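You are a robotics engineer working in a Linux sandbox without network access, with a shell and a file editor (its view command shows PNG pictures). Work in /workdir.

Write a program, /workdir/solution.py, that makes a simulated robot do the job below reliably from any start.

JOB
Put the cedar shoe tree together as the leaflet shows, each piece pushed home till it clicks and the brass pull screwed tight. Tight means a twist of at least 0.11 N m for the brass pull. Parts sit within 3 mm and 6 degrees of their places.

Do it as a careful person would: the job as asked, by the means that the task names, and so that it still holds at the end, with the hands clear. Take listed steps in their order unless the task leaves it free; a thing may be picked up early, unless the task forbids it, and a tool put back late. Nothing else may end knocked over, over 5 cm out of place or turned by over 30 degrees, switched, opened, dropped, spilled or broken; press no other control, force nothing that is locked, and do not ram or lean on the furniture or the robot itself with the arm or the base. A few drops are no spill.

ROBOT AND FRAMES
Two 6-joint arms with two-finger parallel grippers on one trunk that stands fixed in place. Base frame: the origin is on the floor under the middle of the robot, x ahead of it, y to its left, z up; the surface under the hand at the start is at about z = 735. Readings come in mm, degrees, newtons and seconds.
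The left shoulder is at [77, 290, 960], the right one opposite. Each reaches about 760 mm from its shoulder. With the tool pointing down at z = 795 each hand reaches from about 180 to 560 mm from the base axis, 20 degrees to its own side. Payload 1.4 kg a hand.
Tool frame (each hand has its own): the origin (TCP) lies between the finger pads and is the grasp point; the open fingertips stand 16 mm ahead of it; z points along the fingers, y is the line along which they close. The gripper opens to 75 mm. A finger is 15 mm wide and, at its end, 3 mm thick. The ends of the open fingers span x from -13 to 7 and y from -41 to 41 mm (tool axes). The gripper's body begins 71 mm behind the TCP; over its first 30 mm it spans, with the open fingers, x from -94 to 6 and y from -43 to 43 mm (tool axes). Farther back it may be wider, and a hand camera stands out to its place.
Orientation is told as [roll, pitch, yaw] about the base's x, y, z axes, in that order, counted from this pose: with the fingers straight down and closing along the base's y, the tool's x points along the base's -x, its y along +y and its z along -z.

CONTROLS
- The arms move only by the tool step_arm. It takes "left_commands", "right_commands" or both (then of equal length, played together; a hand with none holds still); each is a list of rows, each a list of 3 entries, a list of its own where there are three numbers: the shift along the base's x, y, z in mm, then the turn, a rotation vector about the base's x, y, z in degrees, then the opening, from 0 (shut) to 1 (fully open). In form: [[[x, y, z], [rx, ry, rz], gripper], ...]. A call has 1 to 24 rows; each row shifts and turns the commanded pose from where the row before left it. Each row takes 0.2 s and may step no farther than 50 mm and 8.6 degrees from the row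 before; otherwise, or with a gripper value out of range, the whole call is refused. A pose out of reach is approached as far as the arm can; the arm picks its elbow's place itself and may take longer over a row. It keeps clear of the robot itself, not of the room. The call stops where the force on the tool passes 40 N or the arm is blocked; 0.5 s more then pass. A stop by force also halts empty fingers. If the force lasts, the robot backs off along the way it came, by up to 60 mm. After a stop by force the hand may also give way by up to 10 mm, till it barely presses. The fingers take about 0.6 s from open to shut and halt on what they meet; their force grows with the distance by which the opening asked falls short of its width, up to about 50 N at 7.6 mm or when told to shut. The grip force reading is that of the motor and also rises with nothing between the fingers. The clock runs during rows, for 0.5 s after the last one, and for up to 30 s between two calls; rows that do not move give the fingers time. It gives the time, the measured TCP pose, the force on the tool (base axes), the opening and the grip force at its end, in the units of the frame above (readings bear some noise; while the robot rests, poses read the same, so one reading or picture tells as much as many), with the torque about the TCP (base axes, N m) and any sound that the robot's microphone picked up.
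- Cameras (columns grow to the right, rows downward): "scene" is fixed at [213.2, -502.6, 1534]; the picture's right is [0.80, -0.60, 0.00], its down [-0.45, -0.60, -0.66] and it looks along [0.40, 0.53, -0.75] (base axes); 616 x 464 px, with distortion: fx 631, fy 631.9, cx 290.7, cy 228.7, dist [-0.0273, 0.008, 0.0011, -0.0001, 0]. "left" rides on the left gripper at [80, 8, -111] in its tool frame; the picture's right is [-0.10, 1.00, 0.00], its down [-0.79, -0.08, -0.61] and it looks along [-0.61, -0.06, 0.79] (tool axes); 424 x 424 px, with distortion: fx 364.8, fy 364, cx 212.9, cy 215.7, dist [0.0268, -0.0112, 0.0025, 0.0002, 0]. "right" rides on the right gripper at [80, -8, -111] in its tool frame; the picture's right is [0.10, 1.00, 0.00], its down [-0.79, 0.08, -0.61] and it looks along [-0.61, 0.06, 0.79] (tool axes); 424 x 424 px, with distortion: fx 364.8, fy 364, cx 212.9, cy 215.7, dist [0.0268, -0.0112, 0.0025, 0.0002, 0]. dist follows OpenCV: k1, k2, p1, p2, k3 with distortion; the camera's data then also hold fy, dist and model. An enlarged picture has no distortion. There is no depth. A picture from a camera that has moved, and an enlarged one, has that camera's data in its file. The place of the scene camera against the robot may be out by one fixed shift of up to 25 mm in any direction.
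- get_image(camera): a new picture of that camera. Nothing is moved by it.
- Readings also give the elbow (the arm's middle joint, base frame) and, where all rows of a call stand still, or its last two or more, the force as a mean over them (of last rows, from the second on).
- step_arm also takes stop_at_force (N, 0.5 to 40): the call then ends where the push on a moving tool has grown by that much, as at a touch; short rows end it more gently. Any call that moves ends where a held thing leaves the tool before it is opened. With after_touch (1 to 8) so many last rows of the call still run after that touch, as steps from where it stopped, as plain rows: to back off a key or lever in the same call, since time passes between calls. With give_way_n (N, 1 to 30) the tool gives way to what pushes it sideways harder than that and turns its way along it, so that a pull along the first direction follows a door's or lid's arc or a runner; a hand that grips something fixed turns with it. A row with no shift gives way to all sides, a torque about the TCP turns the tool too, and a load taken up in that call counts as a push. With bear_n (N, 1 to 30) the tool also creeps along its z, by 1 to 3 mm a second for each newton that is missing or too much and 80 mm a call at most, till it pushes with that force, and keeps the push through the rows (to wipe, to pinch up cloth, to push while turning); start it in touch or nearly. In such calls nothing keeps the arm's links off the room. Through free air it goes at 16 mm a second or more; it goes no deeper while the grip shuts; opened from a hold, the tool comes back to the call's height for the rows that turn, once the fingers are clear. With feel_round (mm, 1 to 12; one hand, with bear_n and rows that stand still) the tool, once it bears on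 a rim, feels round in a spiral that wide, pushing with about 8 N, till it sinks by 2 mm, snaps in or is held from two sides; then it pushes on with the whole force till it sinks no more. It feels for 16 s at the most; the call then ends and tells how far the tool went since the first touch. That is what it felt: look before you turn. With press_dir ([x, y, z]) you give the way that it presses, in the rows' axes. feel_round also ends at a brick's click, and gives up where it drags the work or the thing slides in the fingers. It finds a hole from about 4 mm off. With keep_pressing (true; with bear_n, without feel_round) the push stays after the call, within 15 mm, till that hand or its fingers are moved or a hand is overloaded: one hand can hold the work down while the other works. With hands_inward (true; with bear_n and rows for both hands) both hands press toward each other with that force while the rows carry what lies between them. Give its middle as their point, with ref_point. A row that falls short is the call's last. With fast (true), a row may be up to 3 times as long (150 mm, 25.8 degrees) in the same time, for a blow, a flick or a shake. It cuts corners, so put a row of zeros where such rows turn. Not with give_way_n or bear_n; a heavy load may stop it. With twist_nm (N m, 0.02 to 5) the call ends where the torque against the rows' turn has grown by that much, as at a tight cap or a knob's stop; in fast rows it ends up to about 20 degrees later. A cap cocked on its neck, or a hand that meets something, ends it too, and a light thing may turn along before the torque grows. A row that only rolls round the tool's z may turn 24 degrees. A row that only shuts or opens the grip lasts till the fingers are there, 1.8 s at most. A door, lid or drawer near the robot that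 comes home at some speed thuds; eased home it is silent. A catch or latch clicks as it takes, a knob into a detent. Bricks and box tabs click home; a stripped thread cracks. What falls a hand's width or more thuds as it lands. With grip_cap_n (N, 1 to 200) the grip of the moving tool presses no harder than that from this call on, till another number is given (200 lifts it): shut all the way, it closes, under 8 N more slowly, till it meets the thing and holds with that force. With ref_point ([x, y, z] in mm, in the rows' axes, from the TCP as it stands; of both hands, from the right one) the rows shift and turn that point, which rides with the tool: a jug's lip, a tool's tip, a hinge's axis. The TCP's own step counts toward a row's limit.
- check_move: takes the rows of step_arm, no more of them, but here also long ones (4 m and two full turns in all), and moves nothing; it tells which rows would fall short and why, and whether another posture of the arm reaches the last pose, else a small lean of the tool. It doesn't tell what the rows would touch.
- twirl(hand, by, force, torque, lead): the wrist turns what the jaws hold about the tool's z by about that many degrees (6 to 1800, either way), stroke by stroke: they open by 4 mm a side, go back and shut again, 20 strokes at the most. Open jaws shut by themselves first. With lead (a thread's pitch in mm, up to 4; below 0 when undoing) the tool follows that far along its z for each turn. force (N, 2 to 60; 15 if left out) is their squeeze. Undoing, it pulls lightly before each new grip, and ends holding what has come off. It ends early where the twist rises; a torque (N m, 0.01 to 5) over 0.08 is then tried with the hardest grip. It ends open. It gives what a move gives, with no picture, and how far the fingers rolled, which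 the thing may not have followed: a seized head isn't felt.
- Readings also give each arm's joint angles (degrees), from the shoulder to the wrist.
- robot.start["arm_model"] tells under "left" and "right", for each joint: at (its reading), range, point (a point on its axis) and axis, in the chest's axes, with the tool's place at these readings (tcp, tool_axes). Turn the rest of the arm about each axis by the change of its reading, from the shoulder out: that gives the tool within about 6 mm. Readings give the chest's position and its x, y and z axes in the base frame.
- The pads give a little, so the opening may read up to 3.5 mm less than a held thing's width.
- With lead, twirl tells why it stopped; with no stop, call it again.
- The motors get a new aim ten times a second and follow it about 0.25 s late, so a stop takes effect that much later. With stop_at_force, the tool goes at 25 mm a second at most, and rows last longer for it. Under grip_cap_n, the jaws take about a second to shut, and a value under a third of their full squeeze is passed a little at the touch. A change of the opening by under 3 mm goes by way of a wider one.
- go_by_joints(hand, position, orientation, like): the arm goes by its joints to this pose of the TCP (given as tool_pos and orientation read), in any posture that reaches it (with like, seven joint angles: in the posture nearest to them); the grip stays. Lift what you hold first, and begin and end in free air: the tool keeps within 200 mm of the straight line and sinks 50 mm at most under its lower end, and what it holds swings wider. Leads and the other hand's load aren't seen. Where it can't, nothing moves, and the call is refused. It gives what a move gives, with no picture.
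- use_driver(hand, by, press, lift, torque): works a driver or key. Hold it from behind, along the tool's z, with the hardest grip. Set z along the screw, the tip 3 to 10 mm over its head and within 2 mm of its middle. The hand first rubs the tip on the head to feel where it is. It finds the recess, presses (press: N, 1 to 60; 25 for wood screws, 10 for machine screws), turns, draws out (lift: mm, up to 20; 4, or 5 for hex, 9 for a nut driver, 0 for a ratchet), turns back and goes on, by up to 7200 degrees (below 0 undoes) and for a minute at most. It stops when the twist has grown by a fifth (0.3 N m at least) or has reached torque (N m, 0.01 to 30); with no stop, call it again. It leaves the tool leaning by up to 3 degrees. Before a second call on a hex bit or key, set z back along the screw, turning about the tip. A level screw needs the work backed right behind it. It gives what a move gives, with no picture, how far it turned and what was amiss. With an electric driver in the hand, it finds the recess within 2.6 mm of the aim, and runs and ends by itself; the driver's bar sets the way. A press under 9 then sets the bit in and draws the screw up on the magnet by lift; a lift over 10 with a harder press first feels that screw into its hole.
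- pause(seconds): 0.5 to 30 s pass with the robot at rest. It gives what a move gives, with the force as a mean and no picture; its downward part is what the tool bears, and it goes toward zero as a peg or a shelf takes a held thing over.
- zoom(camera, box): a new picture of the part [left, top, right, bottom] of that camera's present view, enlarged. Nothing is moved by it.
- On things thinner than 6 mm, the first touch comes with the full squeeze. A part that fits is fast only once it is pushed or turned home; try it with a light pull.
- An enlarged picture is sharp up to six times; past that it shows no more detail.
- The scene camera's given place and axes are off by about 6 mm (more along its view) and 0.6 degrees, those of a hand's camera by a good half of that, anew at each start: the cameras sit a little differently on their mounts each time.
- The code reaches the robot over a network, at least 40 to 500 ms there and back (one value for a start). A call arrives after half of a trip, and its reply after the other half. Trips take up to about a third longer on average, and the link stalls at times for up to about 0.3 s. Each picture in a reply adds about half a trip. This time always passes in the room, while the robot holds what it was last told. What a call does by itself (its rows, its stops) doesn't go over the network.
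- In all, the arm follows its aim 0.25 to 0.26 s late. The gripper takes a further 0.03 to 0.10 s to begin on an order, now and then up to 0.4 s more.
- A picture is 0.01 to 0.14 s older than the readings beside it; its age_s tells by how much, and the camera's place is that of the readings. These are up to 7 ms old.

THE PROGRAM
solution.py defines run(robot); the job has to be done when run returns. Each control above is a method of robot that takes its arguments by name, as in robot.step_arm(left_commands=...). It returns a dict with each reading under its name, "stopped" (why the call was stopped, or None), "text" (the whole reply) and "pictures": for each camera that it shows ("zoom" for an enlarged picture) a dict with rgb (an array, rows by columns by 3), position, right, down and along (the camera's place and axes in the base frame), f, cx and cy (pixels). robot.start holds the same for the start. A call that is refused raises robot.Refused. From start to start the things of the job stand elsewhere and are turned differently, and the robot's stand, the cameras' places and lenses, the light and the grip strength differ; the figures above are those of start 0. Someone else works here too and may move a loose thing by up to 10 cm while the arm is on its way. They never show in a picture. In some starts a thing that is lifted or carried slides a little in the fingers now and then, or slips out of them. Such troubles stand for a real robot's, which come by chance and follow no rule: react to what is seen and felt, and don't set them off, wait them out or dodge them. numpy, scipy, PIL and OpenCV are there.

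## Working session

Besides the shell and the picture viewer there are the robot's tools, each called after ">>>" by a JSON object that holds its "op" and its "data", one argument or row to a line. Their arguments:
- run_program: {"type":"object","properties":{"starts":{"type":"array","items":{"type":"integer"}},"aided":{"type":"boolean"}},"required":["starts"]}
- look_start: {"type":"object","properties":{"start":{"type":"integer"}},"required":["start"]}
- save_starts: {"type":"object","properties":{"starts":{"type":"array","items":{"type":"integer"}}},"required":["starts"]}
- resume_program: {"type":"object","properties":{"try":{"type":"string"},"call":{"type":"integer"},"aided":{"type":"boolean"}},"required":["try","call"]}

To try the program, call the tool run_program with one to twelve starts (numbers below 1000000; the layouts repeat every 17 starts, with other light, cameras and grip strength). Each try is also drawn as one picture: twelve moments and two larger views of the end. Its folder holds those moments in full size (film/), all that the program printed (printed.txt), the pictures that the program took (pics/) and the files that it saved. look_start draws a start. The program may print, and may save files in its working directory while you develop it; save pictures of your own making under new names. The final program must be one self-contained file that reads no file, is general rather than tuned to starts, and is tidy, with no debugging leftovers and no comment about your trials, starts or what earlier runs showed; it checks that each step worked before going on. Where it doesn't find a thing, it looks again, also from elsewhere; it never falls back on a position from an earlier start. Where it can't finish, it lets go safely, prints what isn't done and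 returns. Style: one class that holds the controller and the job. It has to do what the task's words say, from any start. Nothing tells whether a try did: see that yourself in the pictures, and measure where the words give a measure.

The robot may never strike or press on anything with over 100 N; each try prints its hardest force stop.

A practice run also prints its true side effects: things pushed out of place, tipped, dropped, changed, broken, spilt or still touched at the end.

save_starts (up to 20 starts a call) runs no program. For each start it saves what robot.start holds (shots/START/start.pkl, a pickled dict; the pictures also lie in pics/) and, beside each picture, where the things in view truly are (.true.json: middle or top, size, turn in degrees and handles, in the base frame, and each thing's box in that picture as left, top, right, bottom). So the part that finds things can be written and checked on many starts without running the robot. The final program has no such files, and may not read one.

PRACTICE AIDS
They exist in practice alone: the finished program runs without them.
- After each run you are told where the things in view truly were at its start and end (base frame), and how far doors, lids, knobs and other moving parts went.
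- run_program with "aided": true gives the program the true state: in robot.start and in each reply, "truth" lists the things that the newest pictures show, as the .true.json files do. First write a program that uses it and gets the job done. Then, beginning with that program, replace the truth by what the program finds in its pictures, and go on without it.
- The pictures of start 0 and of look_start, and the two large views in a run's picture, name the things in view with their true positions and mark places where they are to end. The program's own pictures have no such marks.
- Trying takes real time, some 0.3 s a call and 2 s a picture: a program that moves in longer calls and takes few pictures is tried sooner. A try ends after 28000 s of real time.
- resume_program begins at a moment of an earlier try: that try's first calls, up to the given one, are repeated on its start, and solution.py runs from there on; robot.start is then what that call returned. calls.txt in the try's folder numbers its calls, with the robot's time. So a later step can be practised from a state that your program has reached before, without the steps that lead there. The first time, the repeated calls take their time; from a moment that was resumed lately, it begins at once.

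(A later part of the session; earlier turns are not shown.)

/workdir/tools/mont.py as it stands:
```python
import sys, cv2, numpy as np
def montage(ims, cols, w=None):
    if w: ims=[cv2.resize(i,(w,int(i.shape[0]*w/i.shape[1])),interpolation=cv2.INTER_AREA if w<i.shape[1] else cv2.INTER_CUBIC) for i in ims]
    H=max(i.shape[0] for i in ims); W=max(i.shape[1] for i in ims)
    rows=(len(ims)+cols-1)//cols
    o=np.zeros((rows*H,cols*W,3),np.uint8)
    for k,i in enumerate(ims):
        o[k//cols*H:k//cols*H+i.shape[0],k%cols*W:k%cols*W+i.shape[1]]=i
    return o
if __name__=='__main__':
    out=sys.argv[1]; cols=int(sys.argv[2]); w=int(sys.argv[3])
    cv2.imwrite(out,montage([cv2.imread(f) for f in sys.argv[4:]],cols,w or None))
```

```bash
cd /workdir; cat src/06_steps.py; cat src/dev.py src/xf.py; cat tools/build.sh tools/lg.sh tools/show.sh
```

```text
    # ---- The job

    def misfit(self, thing, seat):
        """How far a thing is from its seat in the toe's frame."""
        return twist(self.where(self.toe) @ frame(seat), self.where(thing))

    def seat_pose(self, seat, offset=(0, 0, 0)):
        return self.where(self.toe) @ frame(np.add(seat, offset))

    def attach(self, thing, seat):
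        """Notes that a thing has become part of the toe."""
        self.toe.pieces = self.toe.pieces + [placed(part, frame(seat)) for part in thing.pieces]
        self.things = [other for other in self.things if other is not thing]

    def wing_on_pins(self, out):
        miss = self.misfit(self.wing, WING_SEAT)
        return abs(miss[0]) < 3 and -out < miss[1] < 3 and abs(miss[5]) < 5

    def offer_wing(self):
        """Stands the wing just before the tips of its pins."""
        arm, toe, wing = self.right, self.toe, self.wing
        self.pick(arm, wing)
        self.carry(wing, self.seat_pose(WING_SEAT, (0, -28, 0)))
        for offset in (0, -25, 12), (0, -16.5, 2.5):
            before = self.where(toe)
            self.bring(wing, self.seat_pose(WING_SEAT, offset), speed=12, corrections=2)
            self.see(arm, wing, toe)
            if np.linalg.norm(twist(before, self.where(toe))) > 15:
                raise Trouble("the toe block has been moved")
        self.bring(wing, self.seat_pose(WING_SEAT, (0, -16.5, 1.5)), speed=8, corrections=3)
        self.bring(wing, self.seat_pose(WING_SEAT, (0, -16.5, -1)), speed=8, free=False)
        self.lay(wing, self.where(wing))
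        self.set_gap(arm, arm.gap + 6, rows=3)
        self.move(arm, shifted(self.tool(arm), (0, 0, 55)), speed=12)
        self.see(arm, wing, toe)

    def slide_wing(self):
        """Slides the wing onto its pins with the side of the shut fingers."""
        arm = self.right
        arm.opening = 0.0

        def beside(y, z):
            return self.where(self.toe) @ hand_pose((42, y, z), 180, 20)

        self.move(arm, beside(-66, 55), beside(-66, 5), speed=12, corrections=1)
        for y in -51, -45, -42:
            self.move(arm, beside(y, 5), speed=2, free=False)
            finger = apply(inverse(self.where(self.wing)) @ self.tool(arm), (0, 0, 16))[1]
            self.wing.pose = self.wing.pose @ frame((0, max(0.0, finger + 45), 0))
            self.doubt(self.wing, 3.0, 2.0)
            self.doubt(self.toe, 2.0, 2.0)
            self.look(arm, self.wing, self.toe)
            if self.wing_on_pins(3):
                break
        self.move(arm, beside(-54, 5), beside(-54, 60), speed=15)

    def fit_wing(self):
        arm, toe, wing = self.right, self.toe, self.wing
        if not self.wing_on_pins(6):
            self.stage(wing, WING_WORK)
            self.offer_wing()
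            if not self.wing_on_pins(22):
                raise Trouble("the side wing does not face its pins")
            self.slide_wing()
            if not self.wing_on_pins(6):
                raise Trouble("the side wing does not go onto its pins")
        clicks = self.clicks
        self.close_in(arm, toe, PAIR_GRIP)
        for force in 12, 30, 50:
            if self.clicks == clicks:
                self.set_gap(arm, 0, rows=3, grip_cap_n=force)
        self.doubt(toe, 2.0, 2.0)
        self.doubt(wing, 2.0, 2.0)
        self.withdraw(arm, FULL_GAP)
        self.see(arm, toe, wing)
        if not (self.clicks > self.fitted and self.wing_on_pins(3)):
            raise Trouble("the side wing does not click")
        self.attach(wing, WING_SEAT)
        toe.grip = PAIR_GRIP

    def steady(self):
        """Holds the toe down on the table with the right hand's fingertips."""
        arm, before = self.right, self.where(self.toe)
        grasp = self.close_in(arm, self.toe, STEADY_GRIP)
        toe = self.where(self.toe)
        goal = shifted(toe @ grasp.pose, (0, 0, -8))
        loads = [(toe[:3, :3] @ [-0.12, 0, -1] * force, apply(goal, (0, 0, 12)))
                 for force in (0, 1, 4, 8, 13, 13, 13)]
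        self.drive(arm, self.commands(arm, [goal] * len(loads), loads))
        self.doubt(self.toe, 1.5, 1.0)
        if np.linalg.norm(twist(before, toe)) > 30:
            raise Trouble("the toe block has been moved")

    def let_toe_go(self):
        self.move(self.right, shifted(self.tool(self.right), (0, 0, 45)), speed=15)
        self.doubt(self.toe, 1.5, 1.0)
        self.park(self.right)

    def thrust(self, thing, seat, ahead, force):
        """Moves a held thing on along its line and pushes. Gives how far it has yet to go."""
        arm = thing.holder
        goal = self.seat_pose(seat, (self.misfit(thing, seat)[0] + ahead, 0, 0.3))
        load = goal[:3, 0] * force, apply(goal, thing.middle * [0, 1, 1])
        path = self.commands(arm, [goal @ inverse(thing.pose)], [load])
        stopped = self.drive(arm, [between(arm.command, path[0], 0.5)] + path * 3)
        if stopped:
            raise Trouble(stopped)
        return -self.misfit(thing, seat)[0]

    def push_home(self, thing, seat):
        """Pushes harder wherever the thing sticks. True once it has clicked in its seat."""
        force, clicks, short = 0.0, self.clicks, -self.misfit(thing, seat)[0]
        while self.clicks == clicks and short > -8 and force < (5 if short > 12 else 11):
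            before, short = short, self.thrust(thing, seat, 4.0, force)
            if self.clicks == clicks and before - short < 1.5:
                force += 1.5
        if self.clicks > clicks:
            short = self.thrust(thing, seat, 0.0, min(force + 3, 8))
        self.thrust(thing, seat, 0.0, 0.0)
        return self.clicks > clicks and short < 6

    def fit_from_behind(self, thing, seat):
        """Pushes a tube or the heel home while the other hand holds the toe."""
        arm, toe = self.left, self.toe
        self.stage(thing, REAR_WORK)
        self.pick(arm, thing)
        self.carry(thing, self.seat_pose(seat, (-SOCKET - 45, 0, 0)))
        self.steady()
        for lift in 0.5, -1.0, 2.0:
            for back, height in (22, 3.0), (5, lift):
                goal = self.seat_pose(seat, (-SOCKET - back, 0, height))
                self.bring(thing, goal, speed=12, corrections=1 + (back < 10))
                if not self.look(arm, thing, *[toe] * (back > 10)) and not thing.seen:
                    self.see(arm, thing)
                if toe.seen is False and back > 10:
                    self.see(arm, toe)
            if self.push_home(thing, seat):
                self.attach(thing, seat)
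                self.withdraw(arm, arm.gap + 16)
                self.let_toe_go()
                return
            self.bring(thing, self.seat_pose(seat, (-SOCKET - 10, 0, 0.5)), speed=4, free=False)
            self.doubt(toe, 3.0, 2.0)
        raise Trouble(f"the {thing.name} does not go home")

    def over_stud(self, height, yaw):
        """A pose on the stud's axis, this high above the heel."""
        return frame(self.seat_pose(PULL_SEAT, (0, 0, height))[:3, 3], (0, 0, yaw))

    def pull_height(self):
        """Sees how high the pull, standing free on the stud, is above the heel."""
        arm, pull = self.left, self.pull
        pull.holder, pull.pose = None, self.over_stud(3, 0)
        self.doubt(pull, 3.0, 0.0, afresh=True)
        self.doubt(self.toe, 1.0, 1.0)
        self.see(arm, self.toe, pull)
        middle = apply(pull.pose, pull.middle)
        ray = middle - self.camera(Record(arm=arm))[:3, 3]
        off_axis = middle[:2] - self.over_stud(0, 0)[:2, 3]
        return 3 - ray[2] * (off_axis @ ray[:2]) / (ray[:2] @ ray[:2])

    def swing(self, first, last, height, press=0.0, **options):
        """Turns the left hand about the stud, its fingertips this high above the heel."""
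        arm = self.left
        yaws = np.linspace(first, last, 2 + int(abs(last - first) / 8))[1:]
        poses = [self.over_stud(height, yaw) @ hand_pose((0, 0, 0), 0) for yaw in yaws]
        loads = [(np.array([0, 0, -press * (2 < count < len(poses))]), pose[:3, 3])
                 for count, pose in enumerate(poses, 1)]
        path = self.commands(arm, poses, loads)
        return self.drive(arm, path + path[-1:] * 2, **options)

    def start_pull(self, first, last):
        """Sets the pull on the stud and gives it its first turn."""
        arm, pull = self.left, self.pull
        if self.plan_grasp(arm, pull, SCREW_GRIP) is None:
            self.pick(self.right, pull, FETCH_GRIP)
            site = self.find_site(pull, [HANDOVER], (400, 0, 0))
            if site is None:
                raise Trouble("there is no room to hand the pull over")
            self.put_down(pull, site @ frame(turn=(0, 0, 20)))
        self.pick(arm, pull)
        self.carry(pull, self.over_stud(12, first))
        self.steady()
        for _ in range(3):
            for height in 26, 16:
                self.bring(pull, self.over_stud(height, first), speed=10, corrections=2)
                self.see(arm, pull, self.toe)
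            self.bring(pull, self.over_stud(13.5, first), speed=5, corrections=3)
            self.bring(pull, self.over_stud(3, first), speed=2, free=False)
            self.see(arm, pull, self.toe)
            miss = self.misfit(pull, PULL_SEAT)
            if miss[2] < 8 and np.hypot(*miss[:2]) < 2.5:
                tips = apply(self.tool(arm), (0, 0, 16))[2] - self.over_stud(0, 0)[2, 3]
                self.swing(first, last, tips, press=2.0)
                return
        raise Trouble("the brass pull does not go onto its stud")

    def tighten(self, first):
        """Turns the pull on in small steps. True once the twist shows that it is tight."""
        arm, twists = self.left, [0.0]
        for yaw in np.arange(first, first - 45, -3.0):
            self.swing(yaw, yaw - 3, 9)
            twists.append(arm.twist)
            if min(twists[-2:]) > TIGHT:
                return True
        return np.mean(twists[-4:]) > 0.8 * TIGHT

    def fit_pull(self):
        arm, pull = self.left, self.pull
        self.stage(pull, REAR_WORK)
        yaws = [yaw for yaw in range(-120, 51, 10)
                if self.reachable(arm, self.over_stud(9, yaw) @ hand_pose((0, 0, 0), 0))]
        first, last = max(yaws), min(yaws)
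        self.start_pull(first, last)
        seated = False
        for _ in range(45):
            self.set_gap(arm, 35)
            self.swing(heading(self.tool(arm) @ DOWN), first, 9)
            height = self.pull_height()
            self.swing(first, first, 9)
            self.set_gap(arm, 0, grip_cap_n=45 if seated else 20)
            if not seated:
                seated = bool(self.swing(first, last, 9, press=1.5 * (height > 4), twist_nm=0.1))
            elif self.tighten(first):
                break
            else:
                seated = False
        else:
            raise Trouble("the brass pull does not come tight")
        self.withdraw(arm, 40)
        if self.pull_height() > 3:
            raise Trouble("the brass pull is tight but not down")
        self.attach(pull, PULL_SEAT)
        self.let_toe_go()

    # ---- Mishaps, and the job as a whole

    def set_aside(self, thing):
        """Puts a held thing back where it was taken from or, failing that, on a free spot."""
        arm, grip, site = thing.holder, thing.grip, thing.origin
        self.see(arm, thing)
        corners = thing.pieces[0].points
        (x0, y0), (x1, y1) = corners[:, :2].min(0), corners[:, :2].max(0)
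        work = Record(areas=[(x0 - 5, x1 + 5, y0 - 5, y1 + 5)],
                      poses=[(arm.name, grip.tip, grip.yaws[0], grip.leans[0])])
        if thing.level < 10 and self.room(site, [work], self.obstacles(thing)) < 0:
            site = self.find_site(thing, [work], (400, 0, heading(site)), (0, -20, 20))
        self.put_down(thing, thing.origin if site is None else site)

    def free_hand(self, arm):
        """Lets go of what a hand holds and takes the hand out of the way."""
        for thing in self.things:
            if thing.holder is arm:
                try:
                    self.set_aside(thing)
                except Trouble:
                    self.lower_blindly(thing)
        if self.tool(arm)[2, 3] < TABLE + 85:
            self.withdraw(arm, arm.gap + 10)
        self.park(arm)

    def lower_blindly(self, thing):
        """Brings whatever may still be in the fingers down to the table, and forgets the thing."""
        arm = thing.holder
        if arm and arm.gap > thing.grip.width - 6:
            depth = max(self.where(thing)[2, 3] - TABLE, 0.0)
            self.drive(arm, [shifted(arm.command, (0, 0, -depth))], stop_at_force=12)
        self.forget(thing)

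    def recover(self):
        """Frees both hands after a mishap; what was not seen has to be found anew."""
        for arm in self.arms[::-1]:
            for _ in range(2):
                try:
                    self.free_hand(arm)
                    break
                except Trouble as trouble:
                    print(f"Trouble with the {arm.name} hand: {trouble}.")
        for thing in self.things:
            if thing.seen is False:
                self.forget(thing)

    def attempt(self, part, step):
        """Tries a step till it has worked."""
        self.fitted = self.clicks
        for _ in range(5):
            try:
                self.survey([self.toe, part])
                step()
                return True
            except Trouble as trouble:
                print(f"Trouble with the {part.name}: {trouble}.")
                self.recover()
        return False

    def run(self):
        steps = [(self.wing, self.fit_wing)]
        steps += [(tube, partial(self.fit_from_behind, tube, seat))
                  for tube, seat in zip(self.tubes, TUBE_SEATS)]
        steps += [(self.heel, partial(self.fit_from_behind, self.heel, HEEL_SEAT)),
                  (self.pull, self.fit_pull)]
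        self.survey(self.things, strict=False)
        while steps and self.attempt(*steps[0]):
            steps.pop(0)
        self.recover()
        if steps:
            print("Not fitted:", ", ".join(part.name for part, _ in steps) + ".")
        else:
            print("The shoe tree is put together.")


def run(robot):
    ShoeTreeJob(robot).run()


# ======== development harness (not part of the final program)
import pickle, os, sys, time, traceback, copy
np.set_printoptions(suppress=True, linewidth=200, precision=1)
TRUE = {'cedar toe block': ('toe', 78.3, (58, 13, 26)), 'cedar side wing': ('wing', -40.7, (51, -27.4, 24)),
        'cedar heel block': ('heel', -113.5, (-31.4, 1.4, 25))}
class Proxy:
    Refused = None
    def __init__(s, robot, n=0):
        s.r = robot; s.start = robot.start; s.n = n; s.Refused = robot.Refused; s.truth = {}; s.log = []; s.last = robot.start
    def __getattr__(s, name):
        f = getattr(s.r, name)
        def call(**kw):
            out = f(**kw); s.n += 1
            if 't' in out: s.last = out
            s.any = out
            for t in out.get('truth') or []: s.truth[t['name']] = t
            lines = [l for l in out.get('text', '').split('\n') if not l.startswith(('t:', 'left_', 'right_', 'chest', 'left joints', 'right joints', 'Picture', 'picture'))]
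            if name not in ('get_image', 'zoom') and (lines or out['stopped']): print(f'  [{s.n}] {name}:', ' | '.join(lines)[:400], out['stopped'] or '')
            s.log.append((name, kw, {k: v for k, v in out.items() if k != 'pictures'}))
            return out
        return call
class Dev(ShoeTreeJob):
    def say(s, *a): print(f'[{s.robot.n}]', *a)
    def point(s, name):
        d = {k: v for k, v in s.__dict__.items() if k not in ('robot', 'shots', 'view')}
        pickle.dump((s.robot.n, d), open(f'cp_{name}.pkl', 'wb')); s.say('CHECKPOINT', name, 't', s.robot.last['t'])
    def picture(s, arm, *a, **k):
        s.flush(); before = pickle.dumps({k: v for k, v in s.__dict__.items() if k not in ('robot', 'shots', 'view')})
        v = super().picture(arm, *a, **k); r = s.robot.any
        pic = list(r['pictures'].values())[0]
        s.view = (v, pic['rgb'], s.robot.n); v.notes = []
        pickle.dump((before, r), open(f'v{s.robot.n:03d}.pkl', 'wb'))
        return v
    def sense(s, reply):
        s.flush(); return super().sense(reply)
    def flush(s):
        if getattr(s, 'view', None) is None: return
        v, rgb, n = s.view; s.view = None
        im = np.ascontiguousarray(rgb[..., ::-1])
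        for t in s.things + [None]:
            if t is not None and t.pose is None: continue
            for part in (t.pieces if t else v.grippers[v.arm.name][:2]):
                P, _ = outline(v, part, s.seen_from(v, t), 7)
                for p in project(v, P):
                    if abs(p).max() < 2000: cv2.circle(im, tuple(np.round(p * 4).astype(int).tolist()), 2, (0, 255, 0) if t else (255, 255, 0), -1, cv2.LINE_AA, 2)
        cv2.putText(im, f'{n} {v.arm.name}', (4, 14), 0, 0.5, (255, 0, 0), 1, cv2.LINE_AA)
        cv2.imwrite(f'o{n:03d}.jpg', im)
    def fit(s, view, thing, *a, **k):
        f = super().fit(view, thing, *a, **k); view.lastfit = f; view.notes.append(round(float(f.quality),2)); return f
    def track(s, view, thing, *a, **k):
        view.notes=[]; old = s.seen_from(view, thing); r = super().track(view, thing, *a, **k); f = view.lastfit
        if r is not None or getattr(thing,'holder',None) or (a[1:] and a[1]): s.say(f'track {view.arm.name} {thing.name if thing else "fingers"}{" held" if thing and thing.holder else ""}: {r} q={view.notes} shown={f.shown:.2f} n={f.count}', twist(old, s.seen_from(view, thing)) if r else '', s.versus(thing) if r else '')
        return r
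    def detect(s, view, thing, *a, **k):
        r = super().detect(view, thing, *a, **k)
        if r or thing.pose is not None: s.say(f'detect {view.arm.name} {thing.name}: {r}', (s.where(thing)[:3, 3], round(heading(s.where(thing)))) if r else '', s.versus(thing) if r else '')
        return r
    def versus(s, thing):
        if thing is None: return ''
        for k, (n, dy, c) in TRUE.items():
            if getattr(s, n) is thing and k in s.robot.truth:
                t = s.robot.truth[k]; W = s.where(thing)
                return f"vs truth {apply(W, c) - t['centre']} "
        return ''
    def move(s, arm, *goals, **k):
        r = super().move(arm, *goals, **k)
        if s.__dict__.get('said') != s.robot.n: s.said = s.robot.n; s.say(f'move {arm.name} to {goals[-1][:3, 3]} miss {stride(goals[-1], s.tool(arm))}')
        return r
    def set_gap(s, arm, gap, **k):
        super().set_gap(arm, gap, **k); s.say(f'gap {arm.name} {gap} -> {arm.gap} force {s.robot.last[arm.name + "_grip_force"]}')
    def scene(s, spot=None, half=70):
        p = s.robot.get_image(camera='scene')['pictures']['scene'] if not hasattr(s, 'scenecam') else s.scenecam
        s.scenecam = {k: v for k, v in p.items() if k != 'rgb'}
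        if spot is not None:
            d = np.subtract(spot, p['position']); z = d @ p['along']; u = p['cx'] + p['f'] * (d @ p['right']) / z; v = p['cy'] + p['f'] * (d @ p['down']) / z
            u = int(np.clip(u, half, 616 - half)); v = int(np.clip(v, half * .75 + 1, 463 - half * .75))
            im = s.robot.zoom(camera='scene', box=[u - half, int(v - half * .75), u + half, int(v + half * .75)])['pictures']['zoom']['rgb']
            cv2.imwrite(f'o{s.robot.n:03d}.jpg', im[..., ::-1])
def boot(robot, path=None):
    if path is None: return Dev(Proxy(robot))
    n, d = pickle.load(open(path, 'rb')); job = Dev.__new__(Dev); job.__dict__.update(d); job.robot = Proxy(robot, n)
    return job
def run(robot):
    job = boot(robot, globals().get('RESUME'))
    try: experiment(job)
    except Exception: traceback.print_exc(file=sys.stdout)
    job.flush(); pickle.dump(job.robot.log, open('log.pkl', 'wb')); job.point('end')
def refresh(job):
    new = ShoeTreeJob(Proxy(type('R', (), dict(start=pickle.load(open('/workdir/shots/2/start.pkl', 'rb')), Refused=None))))
    for t in job.things:
        n = [o for o in new.things if o.name == t.name][0]
        for k, v in n.__dict__.items():
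            if k not in ('pose', 'holder'): setattr(t, k, v)
class Dev2(Dev):
    def attempt(s, part, step):
        s.flush(); s.point(part.name.replace(' ', '_')); return super().attempt(part, step)
    def recover(s):
        s.say('RECOVER'); s.mishaps = getattr(s, 'mishaps', 0) + 1
        if s.robot.last['t'] > 620 or s.mishaps > 4: raise ValueError('dev limit')
        return super().recover()
    def pick(s, arm, thing, grip=None):
        s.say('PICK', arm.name, thing.name); return super().pick(arm, thing, grip)
    def put_down(s, thing, pose):
        s.say('PUT', thing.name, pose[:3, 3], round(heading(pose))); return super().put_down(thing, pose)
    def thrust(s, thing, seat, ahead, force):
        r = super().thrust(thing, seat, ahead, force); s.say(f'thrust {ahead} {force} -> {s.misfit(thing, seat)} F {s.robot.last["left_force"]}'); return r
    def swing(s, first, last, height, press=0.0, **o):
        r = super().swing(first, last, height, press, **o); s.say(f'swing {first:.0f} {last:.0f} h {height:.1f} -> {heading(s.tool(s.left) @ DOWN):.0f} twist {s.left.twist} {r or ""}'); return r
    def pull_height(s):
        r = super().pull_height(); s.say(f'pull height {r:.1f}'); return r
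    def wing_on_pins(s, out):
        s.say('wing misfit', s.misfit(s.wing, WING_SEAT)); return super().wing_on_pins(out)
def experiment(j):
    j.__class__ = Dev2
    j.run()
#!/bin/sh
# usage: build.sh [dev files...]  -> solution.py
cd /workdir
cat src/00_head.py src/shapes.txt src/02_helpers.py src/03_core.py src/04_move.py src/05_job.py src/06_steps.py "$@" > ${OUT:-solution.py}
#!/bin/sh
# lg.sh run first last [pattern to drop]
f=/workdir/runs/$1/log.txt; [ -f $f ] || f=/workdir/runs/$1/printed.txt
awk -v a=$2 -v b=$3 '{ if (match($0,/^ *\[[0-9]+\]/)) { s=substr($0,RSTART,RLENGTH); gsub(/[^0-9]/,"",s); n=s+0 } if (n>=a && n<=b) print }' $f | grep -v "step_arm: stops so far: [0-9]* *$" | grep -Ev "${4:-^$}" | sed -E 's/ +/ /g; s/\[ /[/g; s/ \]/]/g; s/; the commanded pose.*//' | cut -c1-${W:-150}
#!/bin/sh
# show.sh rundir first last cols width
cd /workdir; f=""; for i in $1/o*.jpg; do n=$(basename $i .jpg | tr -d o); if [ $(expr $n + 0) -ge ${2:-0} ] && [ $(expr $n + 0) -le ${3:-9999} ]; then f="$f $i"; fi; done
python3 tools/mont.py scratch/a.png ${4:-4} ${5:-424} $f
```

```bash
cd /workdir; ls runs/025_start6 | head -20; grep -n "CHECKPOINT\|Trouble\|RECOVER\|PICK\|PUT\|blocked\|out of reach" runs/025_start6/printed.txt | cut -c1-220
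```

```text
calls.txt
cp_end.pkl
cp_first_tube.pkl
cp_side_wing.pkl
film
film.png
log.pkl
o002.jpg
o004.jpg
o007.jpg
o009.jpg
o014.jpg
o016.jpg
o018.jpg
o020.jpg
o025.jpg
o028.jpg
o030.jpg
o033.jpg
o035.jpg
13:[4] CHECKPOINT side_wing t 5.6
15:[4] PICK right side wing
82:[44] CHECKPOINT first_tube t 66.2
83:[44] PICK right toe block
100:[54] PUT toe block [ 304. -120.  735.] -90
111:[63] PICK left first tube
171:  [122] step_arm: stops so far: 1 | stopped in row 4 (left hand): the arm was blocked; the commanded pose is now the measured one stopped in row 4 (left hand): the arm was blocked; the commanded pose is now the measu
172:Trouble with the first tube: stopped in row 4 (left hand): the arm was blocked; the commanded pose is now the measured one.
173:[122] RECOVER
183:[127] PUT first tube [396.7 122.6 753. ] -127
266:[165] PICK left first tube
486:Trouble with the first tube: the first tube could not be kept in sight.
487:[288] RECOVER
516:[302] PICK left first tube
688:Trouble with the first tube: the first tube could not be kept in sight.
689:[398] RECOVER
698:    s.say('PICK', arm.name, thing.name); return super().pick(arm, thing, grip)
703:    raise Trouble(f"the {thing.name} could not be kept in sight")
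728:[398] CHECKPOINT end t 645.0
```

```bash
cd /workdir; grep -n "CHECKPOINT\|Trouble\|RECOVER\|PICK\|PUT\|blocked\|out of reach" runs/025_start11/printed.txt | cut -c1-220; echo; grep -n "CHECKPOINT\|Trouble\|RECOVER\|PICK\|PUT\|blocked\|out of reach" runs/025_start3/printed.txt | cut -c1-220
```

```text
18:[5] CHECKPOINT side_wing t 10.1
20:[5] PICK right toe block
36:[16] PUT toe block [304. -80. 735.] -90
46:[25] PICK right side wing
103:[67] CHECKPOINT first_tube t 126.8
104:[67] PICK left first tube
153:[110] CHECKPOINT second_tube t 214.8
154:[110] PICK left second tube
165:  [121] step_arm: stops so far: 1 | stopped in row 16 (left hand): the arm was blocked; the commanded pose is now the measured one stopped in row 16 (left hand): the arm was blocked; the commanded pose is now the mea
166:Trouble with the second tube: stopped in row 16 (left hand): the arm was blocked; the commanded pose is now the measured one.
167:[121] RECOVER
171:[122] PUT second tube [531.  -27.4 753. ] -95
172:  [123] step_arm: left hand out of reach, approached as far as the arm can: row 9 (row 9: the arm can't take that pose from this posture; short by 3.0 mm and 0.0 degrees) | stops so far: 1 
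209:[135] PICK left second tube
332:[199] CHECKPOINT heel_block t 391.4
333:[199] PICK left heel block
426:[249] CHECKPOINT brass_pull t 483.7
427:[249] PICK right brass pull
444:[259] PUT brass pull [400.   0. 735.] 20
462:[268] PICK left brass pull
731:[403] RECOVER
746:[403] CHECKPOINT end t 865.0

16:[5] CHECKPOINT side_wing t 8.8
18:[5] PICK right toe block
30:[16] PUT toe block [ 304. -120.  735.] -90
43:[25] PICK right side wing
105:[70] CHECKPOINT first_tube t 103.7
106:[70] PICK left first tube
157:[109] CHECKPOINT second_tube t 167.6
158:[109] PICK left second tube
232:Trouble with the second tube: the second tube does not go home.
233:[168] RECOVER
240:[173] PUT second tube [378.  109.5 753. ] -65
253:[183] PICK left second tube
328:Trouble with the second tube: the second tube does not go home.
329:[244] RECOVER
336:[249] PUT second tube [379.  109.1 753. ] -65
349:[259] PICK left second tube
422:Trouble with the second tube: the second tube does not go home.
423:[320] RECOVER
430:[325] PUT second tube [379.7 107.5 753. ] -65
442:[335] PICK left second tube
516:Trouble with the second tube: the second tube does not go home.
517:[397] RECOVER
525:[402] PUT second tube [381.8 106.2 753. ] -64
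538:[412] PICK left second tube
605:[467] CHECKPOINT heel_block t 678.6
606:[467] PICK left heel block
652:[508] CHECKPOINT brass_pull t 741.9
653:[508] PICK right brass pull
664:[517] PUT brass pull [400. -20. 735.] 20
675:[526] PICK left brass pull
727:Trouble with the brass pull: the brass pull does not go onto its stud.
728:[576] RECOVER
737:    raise Trouble("the brass pull does not go onto its stud")
762:[576] CHECKPOINT end t 835.5
```

```bash
cd /workdir; W=200 tools/lg.sh 025_start6 63 165
```

```text
[63] track right toe block: True q=[0.87] shown=0.52 n=236 [3.3 -0.6 -1.9 -0.4 -0.3 0.] vs truth [12.9 4.1 0.] 
[63] track right second tube: True q=[0.91] shown=1.00 n=57 [-1.2 1.6 0.6 -0. 0.1 -0.1] 
[63] PICK left first tube
[64] move right to [298.6 -300. 940.9] miss [-0.6 0.2 -0.9 0.4 -0.2 0.1]
[65] move left to [438. 171.6 844.8] miss [-0.5 0.2 1.1 -0.1 -0. -0.2]
[66] track left toe block: True q=[0.98] shown=0.29 n=49 [-4.8 -8.3 -10.3 -0. 1.1 -1.] vs truth [11.4 4.2 0.] 
[66] track left first tube: True q=[0.84, 0.88] shown=1.00 n=135 [-0.3 -2.3 -1. -0.1 -0.3 0.9] 
[66] track left second tube: True q=[0.86] shown=1.00 n=136 [0.1 -0.1 -0.4 0.1 -0. 0.2] 
[67] move left to [411.5 141.2 798.8] miss [-0. 0.7 1.3 0.2 0.1 -0.]
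[68] track left first tube: True q=[0.87] shown=1.00 n=149 [0.4 1.1 0.5 0.2 -0. 0.1] 
[68] track left second tube: True q=[0.9] shown=1.00 n=154 [0.5 0. -0.6 0. -0.1 0.1] 
[69] move left to [409.9 140.3 794.] miss [-2.1 -0.1 -0.5 -0. 0.2 0.2]
[71] move left to [404.1 132.6 760.4] miss [0.6 0.2 -0.5 -0.1 0.1 -0.1]
[72] gap left 0 -> 7.8 force 41.7
[73] track left first tube held: True q=[0.75, 0.85] shown=0.61 n=80 [2.3 -0.1 -0.4 -0. 0.1 0.] 
[74] move left to [300. -7. 794.1] miss [-0.3 0.5 0.6 -0. -0.2 -0.1]
[75] track left first tube held: True q=[0.99] shown=0.60 n=79 [-0.5 0.2 0.4 -0. 0.3 0.1] 
[76] move right to [302. -300. 838.1] miss [-1.1 -0.4 -1. 0.1 0.2 -0.]
[77] track right toe block: True q=[0.79, 0.8] shown=0.65 n=195 [1. -2.2 -1.5 -0.3 -0.3 -0.1] vs truth [10.5 4. 0.] 
[77] track right first tube held: None q=[0.73] shown=0.81 n=25 
[78] move right to [301.1 -252.7 818.] miss [0.8 -2.7 -1.2 -0.1 -0. 0.1]
[79] track right toe block: True q=[0.84, 0.83] shown=0.63 n=222 [-0.5 0.8 -0.1 0.2 -0.1 0.3] vs truth [10.6 4.2 0.] 
[79] track right first tube held: None q=[0.77] shown=0.81 n=26 
[79] track right second tube: True q=[0.83] shown=1.00 n=47 [-0.2 -0.4 0.6 0. 0.1 0.1] 
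[80] move right to [300.8 -249.6 814.1] miss [2.4 0.2 2. 0.1 -0.3 -0.]
[82] move right to [300.6 -221.9 778.6] miss [0.1 -0.1 -0.9 -0.1 0.1 0.]
[85] move left to [300. -30.6 758.6] miss [0.6 -0.3 0.1 0.2 0.2 -0.2]
[86] track left first tube held: True q=[0.97] shown=0.59 n=78 [0. -0. -0. -0. 0. -0.1] 
[86] track left toe block: None q=[0.0] shown=0.01 n=2 
[86] track left toe block: None q=[0.0] shown=0.24 n=12 
[89] move left to [300.1 -47.6 756.1] miss [-0.5 0.1 -0.7 0.1 0.2 -0.1]
[90] track left first tube held: True q=[0.96] shown=0.58 n=76 [0. -0. -0. -0. -0. -0.1] 
[91] thrust 4.0 0.0 -> [-19.7 0.4 1.3 0.2 -0.2 0.1] F [0.6, 0.6, 0.4]
[92] thrust 4.0 0.0 -> [-14.4 -0.1 0.2 0.3 -0.3 0.] F [0.0, 1.4, 0.5]
[93] thrust 4.0 0.0 -> [-10.3 -1. -0.7 0.1 0. 0.1] F [0.0, 2.4, 0.3]
[94] thrust 4.0 0.0 -> [-10.2 -1.8 -0.8 0.1 0.5 0.3] F [-0.8, 2.1, 0.0]
[95] thrust 4.0 1.5 -> [-9.8 -1.4 -0.4 -0.2 0.6 0.3] F [-0.5, 3.1, 0.3]
[96] thrust 4.0 3.0 -> [-8.7 -1.6 -0.3 -0.1 0.6 0.1] F [-0.6, 5.0, -0.6]
[97] thrust 4.0 4.5 -> [-8.4 -0.9 0.2 -0.1 0.6 -0.1] F [0.5, 6.0, 0.4]
[98] thrust 4.0 6.0 -> [-7.6 -1. 0.2 -0.1 0.5 0.3] F [0.2, 7.7, 0.5]
[99] thrust 4.0 7.5 -> [-6.9 -0.6 0.7 -0. 0.6 0.2] F [-0.2, 7.8, -0.4]
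[100] thrust 4.0 9.0 -> [-5.9 -0. 1.1 -0.1 0.8 0.] F [-0.9, 11.1, 0.5]
[101] thrust 4.0 10.5 -> [-4.4 0.2 1.2 -0. 0.7 0.5] F [-1.9, 12.7, 0.6]
[102] thrust 0.0 0.0 -> [-8.4 0.2 -0.1 0.2 0.7 0.3] F [0.7, -0.9, -1.5]
[103] move left to [300.1 -42.5 756.2] miss [-0.1 -0.6 -1.3 0. -0.3 0.4]
[105] move left to [300. -30.5 758.7] miss [0.4 -0.7 0.1 0.2 -0.2 0.1]
[106] track left first tube held: True q=[0.97] shown=0.58 n=77 [0. -0. -0. -0. -0. -0.1] 
[106] track left toe block: None q=[0.0] shown=0.00 n=1 
[106] track left toe block: None q=[0.0] shown=0.16 n=8 
[109] move left to [300.2 -47.5 754.7] miss [0.2 -1.3 1.5 0. 0.1 -0.2]
[110] track left first tube held: True q=[0.98] shown=0.55 n=73 [0. -0. -0. -0. -0. -0.1] 
[111] thrust 4.0 0.0 -> [-20. 0.4 0.6 0. -0.1 -0.5] F [-0.7, 1.5, -0.9]
[112] thrust 4.0 0.0 -> [-15. -0.3 1.8 -0.1 -0.1 -0.1] F [0.0, 0.6, 0.1]
[113] thrust 4.0 0.0 -> [-10.3 0.3 1.5 -0. -0.3 -0.2] F [-0.2, 1.7, -0.1]
[114] thrust 4.0 0.0 -> [-8.7 -0.9 0.6 -0.2 0.1 -0.2] F [-0.8, 1.8, 0.6]
[115] thrust 4.0 0.0 -> [-8.7 -0.9 0.3 -0.4 0.5 -0.1] F [-0.5, 2.2, 0.2]
[116] thrust 4.0 1.5 -> [-7.8 -0.9 0.3 -0.7 0.7 -0.] F [-0.8, 3.7, 1.4]
[117] thrust 4.0 3.0 -> [-7.2 -0.6 0.7 -0.6 0.6 0.] F [0.0, 2.7, 0.1]
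[118] thrust 4.0 4.5 -> [-6.7 -0.7 0.5 -0.4 0.6 -0.] F [0.1, 5.8, 0.6]
[119] thrust 4.0 6.0 -> [-5.8 -0.7 0.9 -0.5 0.7 0.1] F [-0.7, 8.1, 0.5]
[120] thrust 4.0 7.5 -> [-5.4 -0.5 1. -0.4 0.7 0.1] F [-0.2, 7.3, 1.3]
[121] thrust 4.0 9.0 -> [-4.7 -0.3 1.2 -0.2 0.7 0.] F [0.9, 7.7, 0.2]
 [122] step_arm: stops so far: 1 | stopped in row 4 (left hand): the arm was blocked
Trouble with the first tube: stopped in row 4 (left hand): the arm was blocked
[122] RECOVER
[123] gap right 35.8 -> 35.9 force 0.1
[124] move right to [301.8 -261. 819.6] miss [20.8 7.2 15.1 3.2 -3.6 -0.5]
[125] move right to [321.6 -295.6 844.7] miss [19.5 6.1 14.4 3.5 -3.3 -0.5]
[126] move right to [298.6 -300. 940.9] miss [17.1 8.4 13.7 -2.8 -3.3 1.4]
[127] track left first tube held: True q=[1.0] shown=0.53 n=70 [-0. -0. -0. 0. -0. -0.] 
[127] PUT first tube [396.7 122.6 753.] -127
[128] move left to [405.1 133.9 823.4] miss [3.3 -16.3 2.4 -3.5 1.6 -0.2]
[129] track left first tube held: True q=[0.92] shown=0.61 n=80 [-0.1 -0. 0.1 0. -0. -0.1] 
[129] track left toe block: True q=[0.96] shown=0.29 n=54 [6.9 7. 2.8 0.7 -0.3 -2.9] vs truth [7.9 14.4 0.] 
[129] track left second tube: True q=[0.94] shown=0.84 n=153 [-1.1 -6.3 -0.8 -0.6 -0.5 0.2] 
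[130] move left to [405.1 133.8 769.6] miss [2.7 -14.6 1. -3.5 2.3 -0.2]
[131] track left first tube held: True q=[1.0] shown=0.60 n=79 [0.1 -0. -0. 0. -0.1 -0.] 
[131] track left second tube: True q=[0.9] shown=1.00 n=155 [2.3 -0.9 -2.9 -0.1 -0.2 0.1] 
[132] move left to [405.2 133.9 757.7] miss [4.4 -19.3 6.2 -4.5 1.7 -0.8]
[133] gap left 23.8 -> 24.0 force 0.1
[134] move left to [421.1 131.8 820.6] miss [3. -14.4 0.6 -3.4 1.9 -0.3]
[135] move left to [446.1 147.5 842.6] miss [3.2 -15.8 3.3 -3.2 1.9 -0.6]
[136] track left toe block: True q=[0.94] shown=0.53 n=88 [-0.6 -1.5 -1.9 0.3 0.2 -0.8] vs truth [10. 8. 0.] 
[136] track left first tube: False q=[0.34, 0.16] shown=1.00 n=140 
[136] detect left first tube: False 
[136] track left second tube: True q=[0.91] shown=0.96 n=163 [-1.4 -3. 0.8 -0.2 -0.1 0.4] 
[137] track left toe block: True q=[0.94] shown=0.53 n=87 [0.1 0.2 0. 0.1 0. -0.4] vs truth [10. 6.8 0.] 
[137] track left first tube: False q=[0.33, 0.29] shown=1.00 n=147 
[137] detect left first tube: False 
[137] track left second tube: True q=[0.89] shown=0.96 n=163 [-0. -0. -0. 0. 0. -0.] 
[138] move left to [298.6 300. 940.9] miss [2.8 -16.4 4. 0.5 -4. -0.5]
[139] move left to [304.9 158.4 974.4] miss [1.5 -17.1 3.6 -1.7 -3.5 -0.6]
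[140] track left toe block: True q=[1.0] shown=0.16 n=33 [6.3 5.7 8.7 0.9 -0.8 -0.3] vs truth [9.5 6.9 0.] 
[140] track left heel block: True q=[0.89] shown=0.88 n=118 [1.5 1.3 0.6 0.2 0.1 -0.2] vs truth [2.7 11.1 0.] 
[140] track left second tube: True q=[0.97] shown=1.00 n=131 [0.1 -0.3 0.4 -0. 0. 0.] 
[141] move left to [298.6 300. 940.9] miss [1.8 -16.3 2.9 0.6 -3.6 -0.6]
[142] move right to [342.1 -221.3 984.9] miss [18.4 8.4 14.1 -1.9 -4.2 0.8]
[143] track right toe block: None q=[0.0] shown=0.00 n=0 
[144] move left to [318.2 158. 986.8] miss [3.7 -15.8 1.2 -1.4 -3.6 -0.5]
[145] track left toe block: None q=[0.0] shown=0.00 n=0 
[145] track left toe block: None q=[0.0] shown=0.00 n=0 
[145] track left heel block: True q=[0.92] shown=0.96 n=136 [0.1 0.8 0.4 0.1 -0. 0.1] vs truth [2.4 11.1 0.] 
[146] move left to [298.6 300. 940.9] miss [2.6 -15.3 1.8 0.5 -3.9 -0.7]
[147] move right to [342.4 -367.3 982.] miss [18.4 8.5 16. -4.1 -3.2 1.2]
[148] track right toe block: None q=[0.0] shown=0.00 n=0 
[149] move right to [340.1 -167.9 1009.] miss [17.2 8.4 15. -1.4 -4.5 0.5]
[150] track right toe block: None q=[0.0] shown=0.00 n=0 
[150] track right heel block: True q=[1.0] shown=0.97 n=92 [0.2 -1.3 -2.6 -0.2 -0.1 0.] vs truth [2.5 11.1 0.] 
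[151] move right to [370. -294.8 1009.6] miss [18.6 9.4 15.7 -3.2 -3.8 0.4]
[152] track right toe block: None q=[0.0] shown=0.00 n=0 
[153] move left to [352.4 214. 1000.3] miss [3. -17.8 1.2 -0.6 -3.7 -0.6]
[154] track left toe block: None q=[0.0] shown=0.00 n=0 
[154] track left toe block: None q=[0.0] shown=0.00 n=0 
[154] track left heel block: True q=[0.92] shown=0.97 n=131 [-2. 1.4 -0.3 0.1 0.1 0.2] vs truth [2.4 11.2 0.] 
[155] move left to [298.6 300. 940.9] miss [2.1 -16.4 -1.1 0.7 -3.7 -0.7]
[156] move right to [288.1 -138.1 971.8] miss [17.3 9.1 15.9 -0.3 -4.9 1.2]
[157] track right toe block: True q=[1.0] shown=0.10 n=46 [1. -0.4 -0. -0. -0.1 0.1] vs truth [9.9 6.3 0.] 
[157] track right heel block: True q=[0.98] shown=0.47 n=41 [-1.1 -1.2 2.1 0.1 0.1 0.1] vs truth [2.5 11.1 0.] 
[158] move right to [298.6 -300. 940.9] miss [18.1 7.2 13.2 -2.9 -3.4 1.2]
[159] move left to [279.3 124.6 972.5] miss [2.3 -17.1 2.8 -2.1 -3.2 -0.6]
[160] track left toe block: True q=[0.96] shown=0.64 n=123 [2.4 -2.7 0.8 -0.1 -0.1 -0.2] vs truth [9.8 5.9 0.] 
[161] move left to [298.6 300. 940.9] miss [5.6 -14.6 3.7 0.6 -4.1 -0.8]
[162] move right to [293.9 -300. 959.9] miss [17.1 6.8 14.7 -2.7 -3.6 1.9]
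[163] track right toe block: True q=[0.95] shown=0.43 n=155 [2.4 -1.2 -1.5 -0.2 -0.2 -0.3] vs truth [9.1 5.6 0.] 
[164] move left to [341.1 271.2 974.1] miss [5.4 -15.4 2.6 0.1 -4. -0.4]
[165] track left toe block: None q=[0.0] shown=0.00 n=0 
[165] track left toe block: None q=[0.0] shown=0.00 n=0 
[165] track left heel block: True q=[0.95] shown=0.97 n=114 [-4.2 -0.1 -2.2 -0.2 0.2 0.3] vs truth [1.9 11.4 0.] 
[165] detect left first tube: True (array([429.5, 78.8, 753.]), -127) 
[165] track left second tube: True q=[0.91] shown=1.00 n=148 [-0.3 -1. 0.2 -0. 0.1 -0.3] 
[165] PICK left first tube
```

```bash
cd /workdir; tools/show.sh runs/025_start6 63 140 5 380
```

```text
(no output)
```

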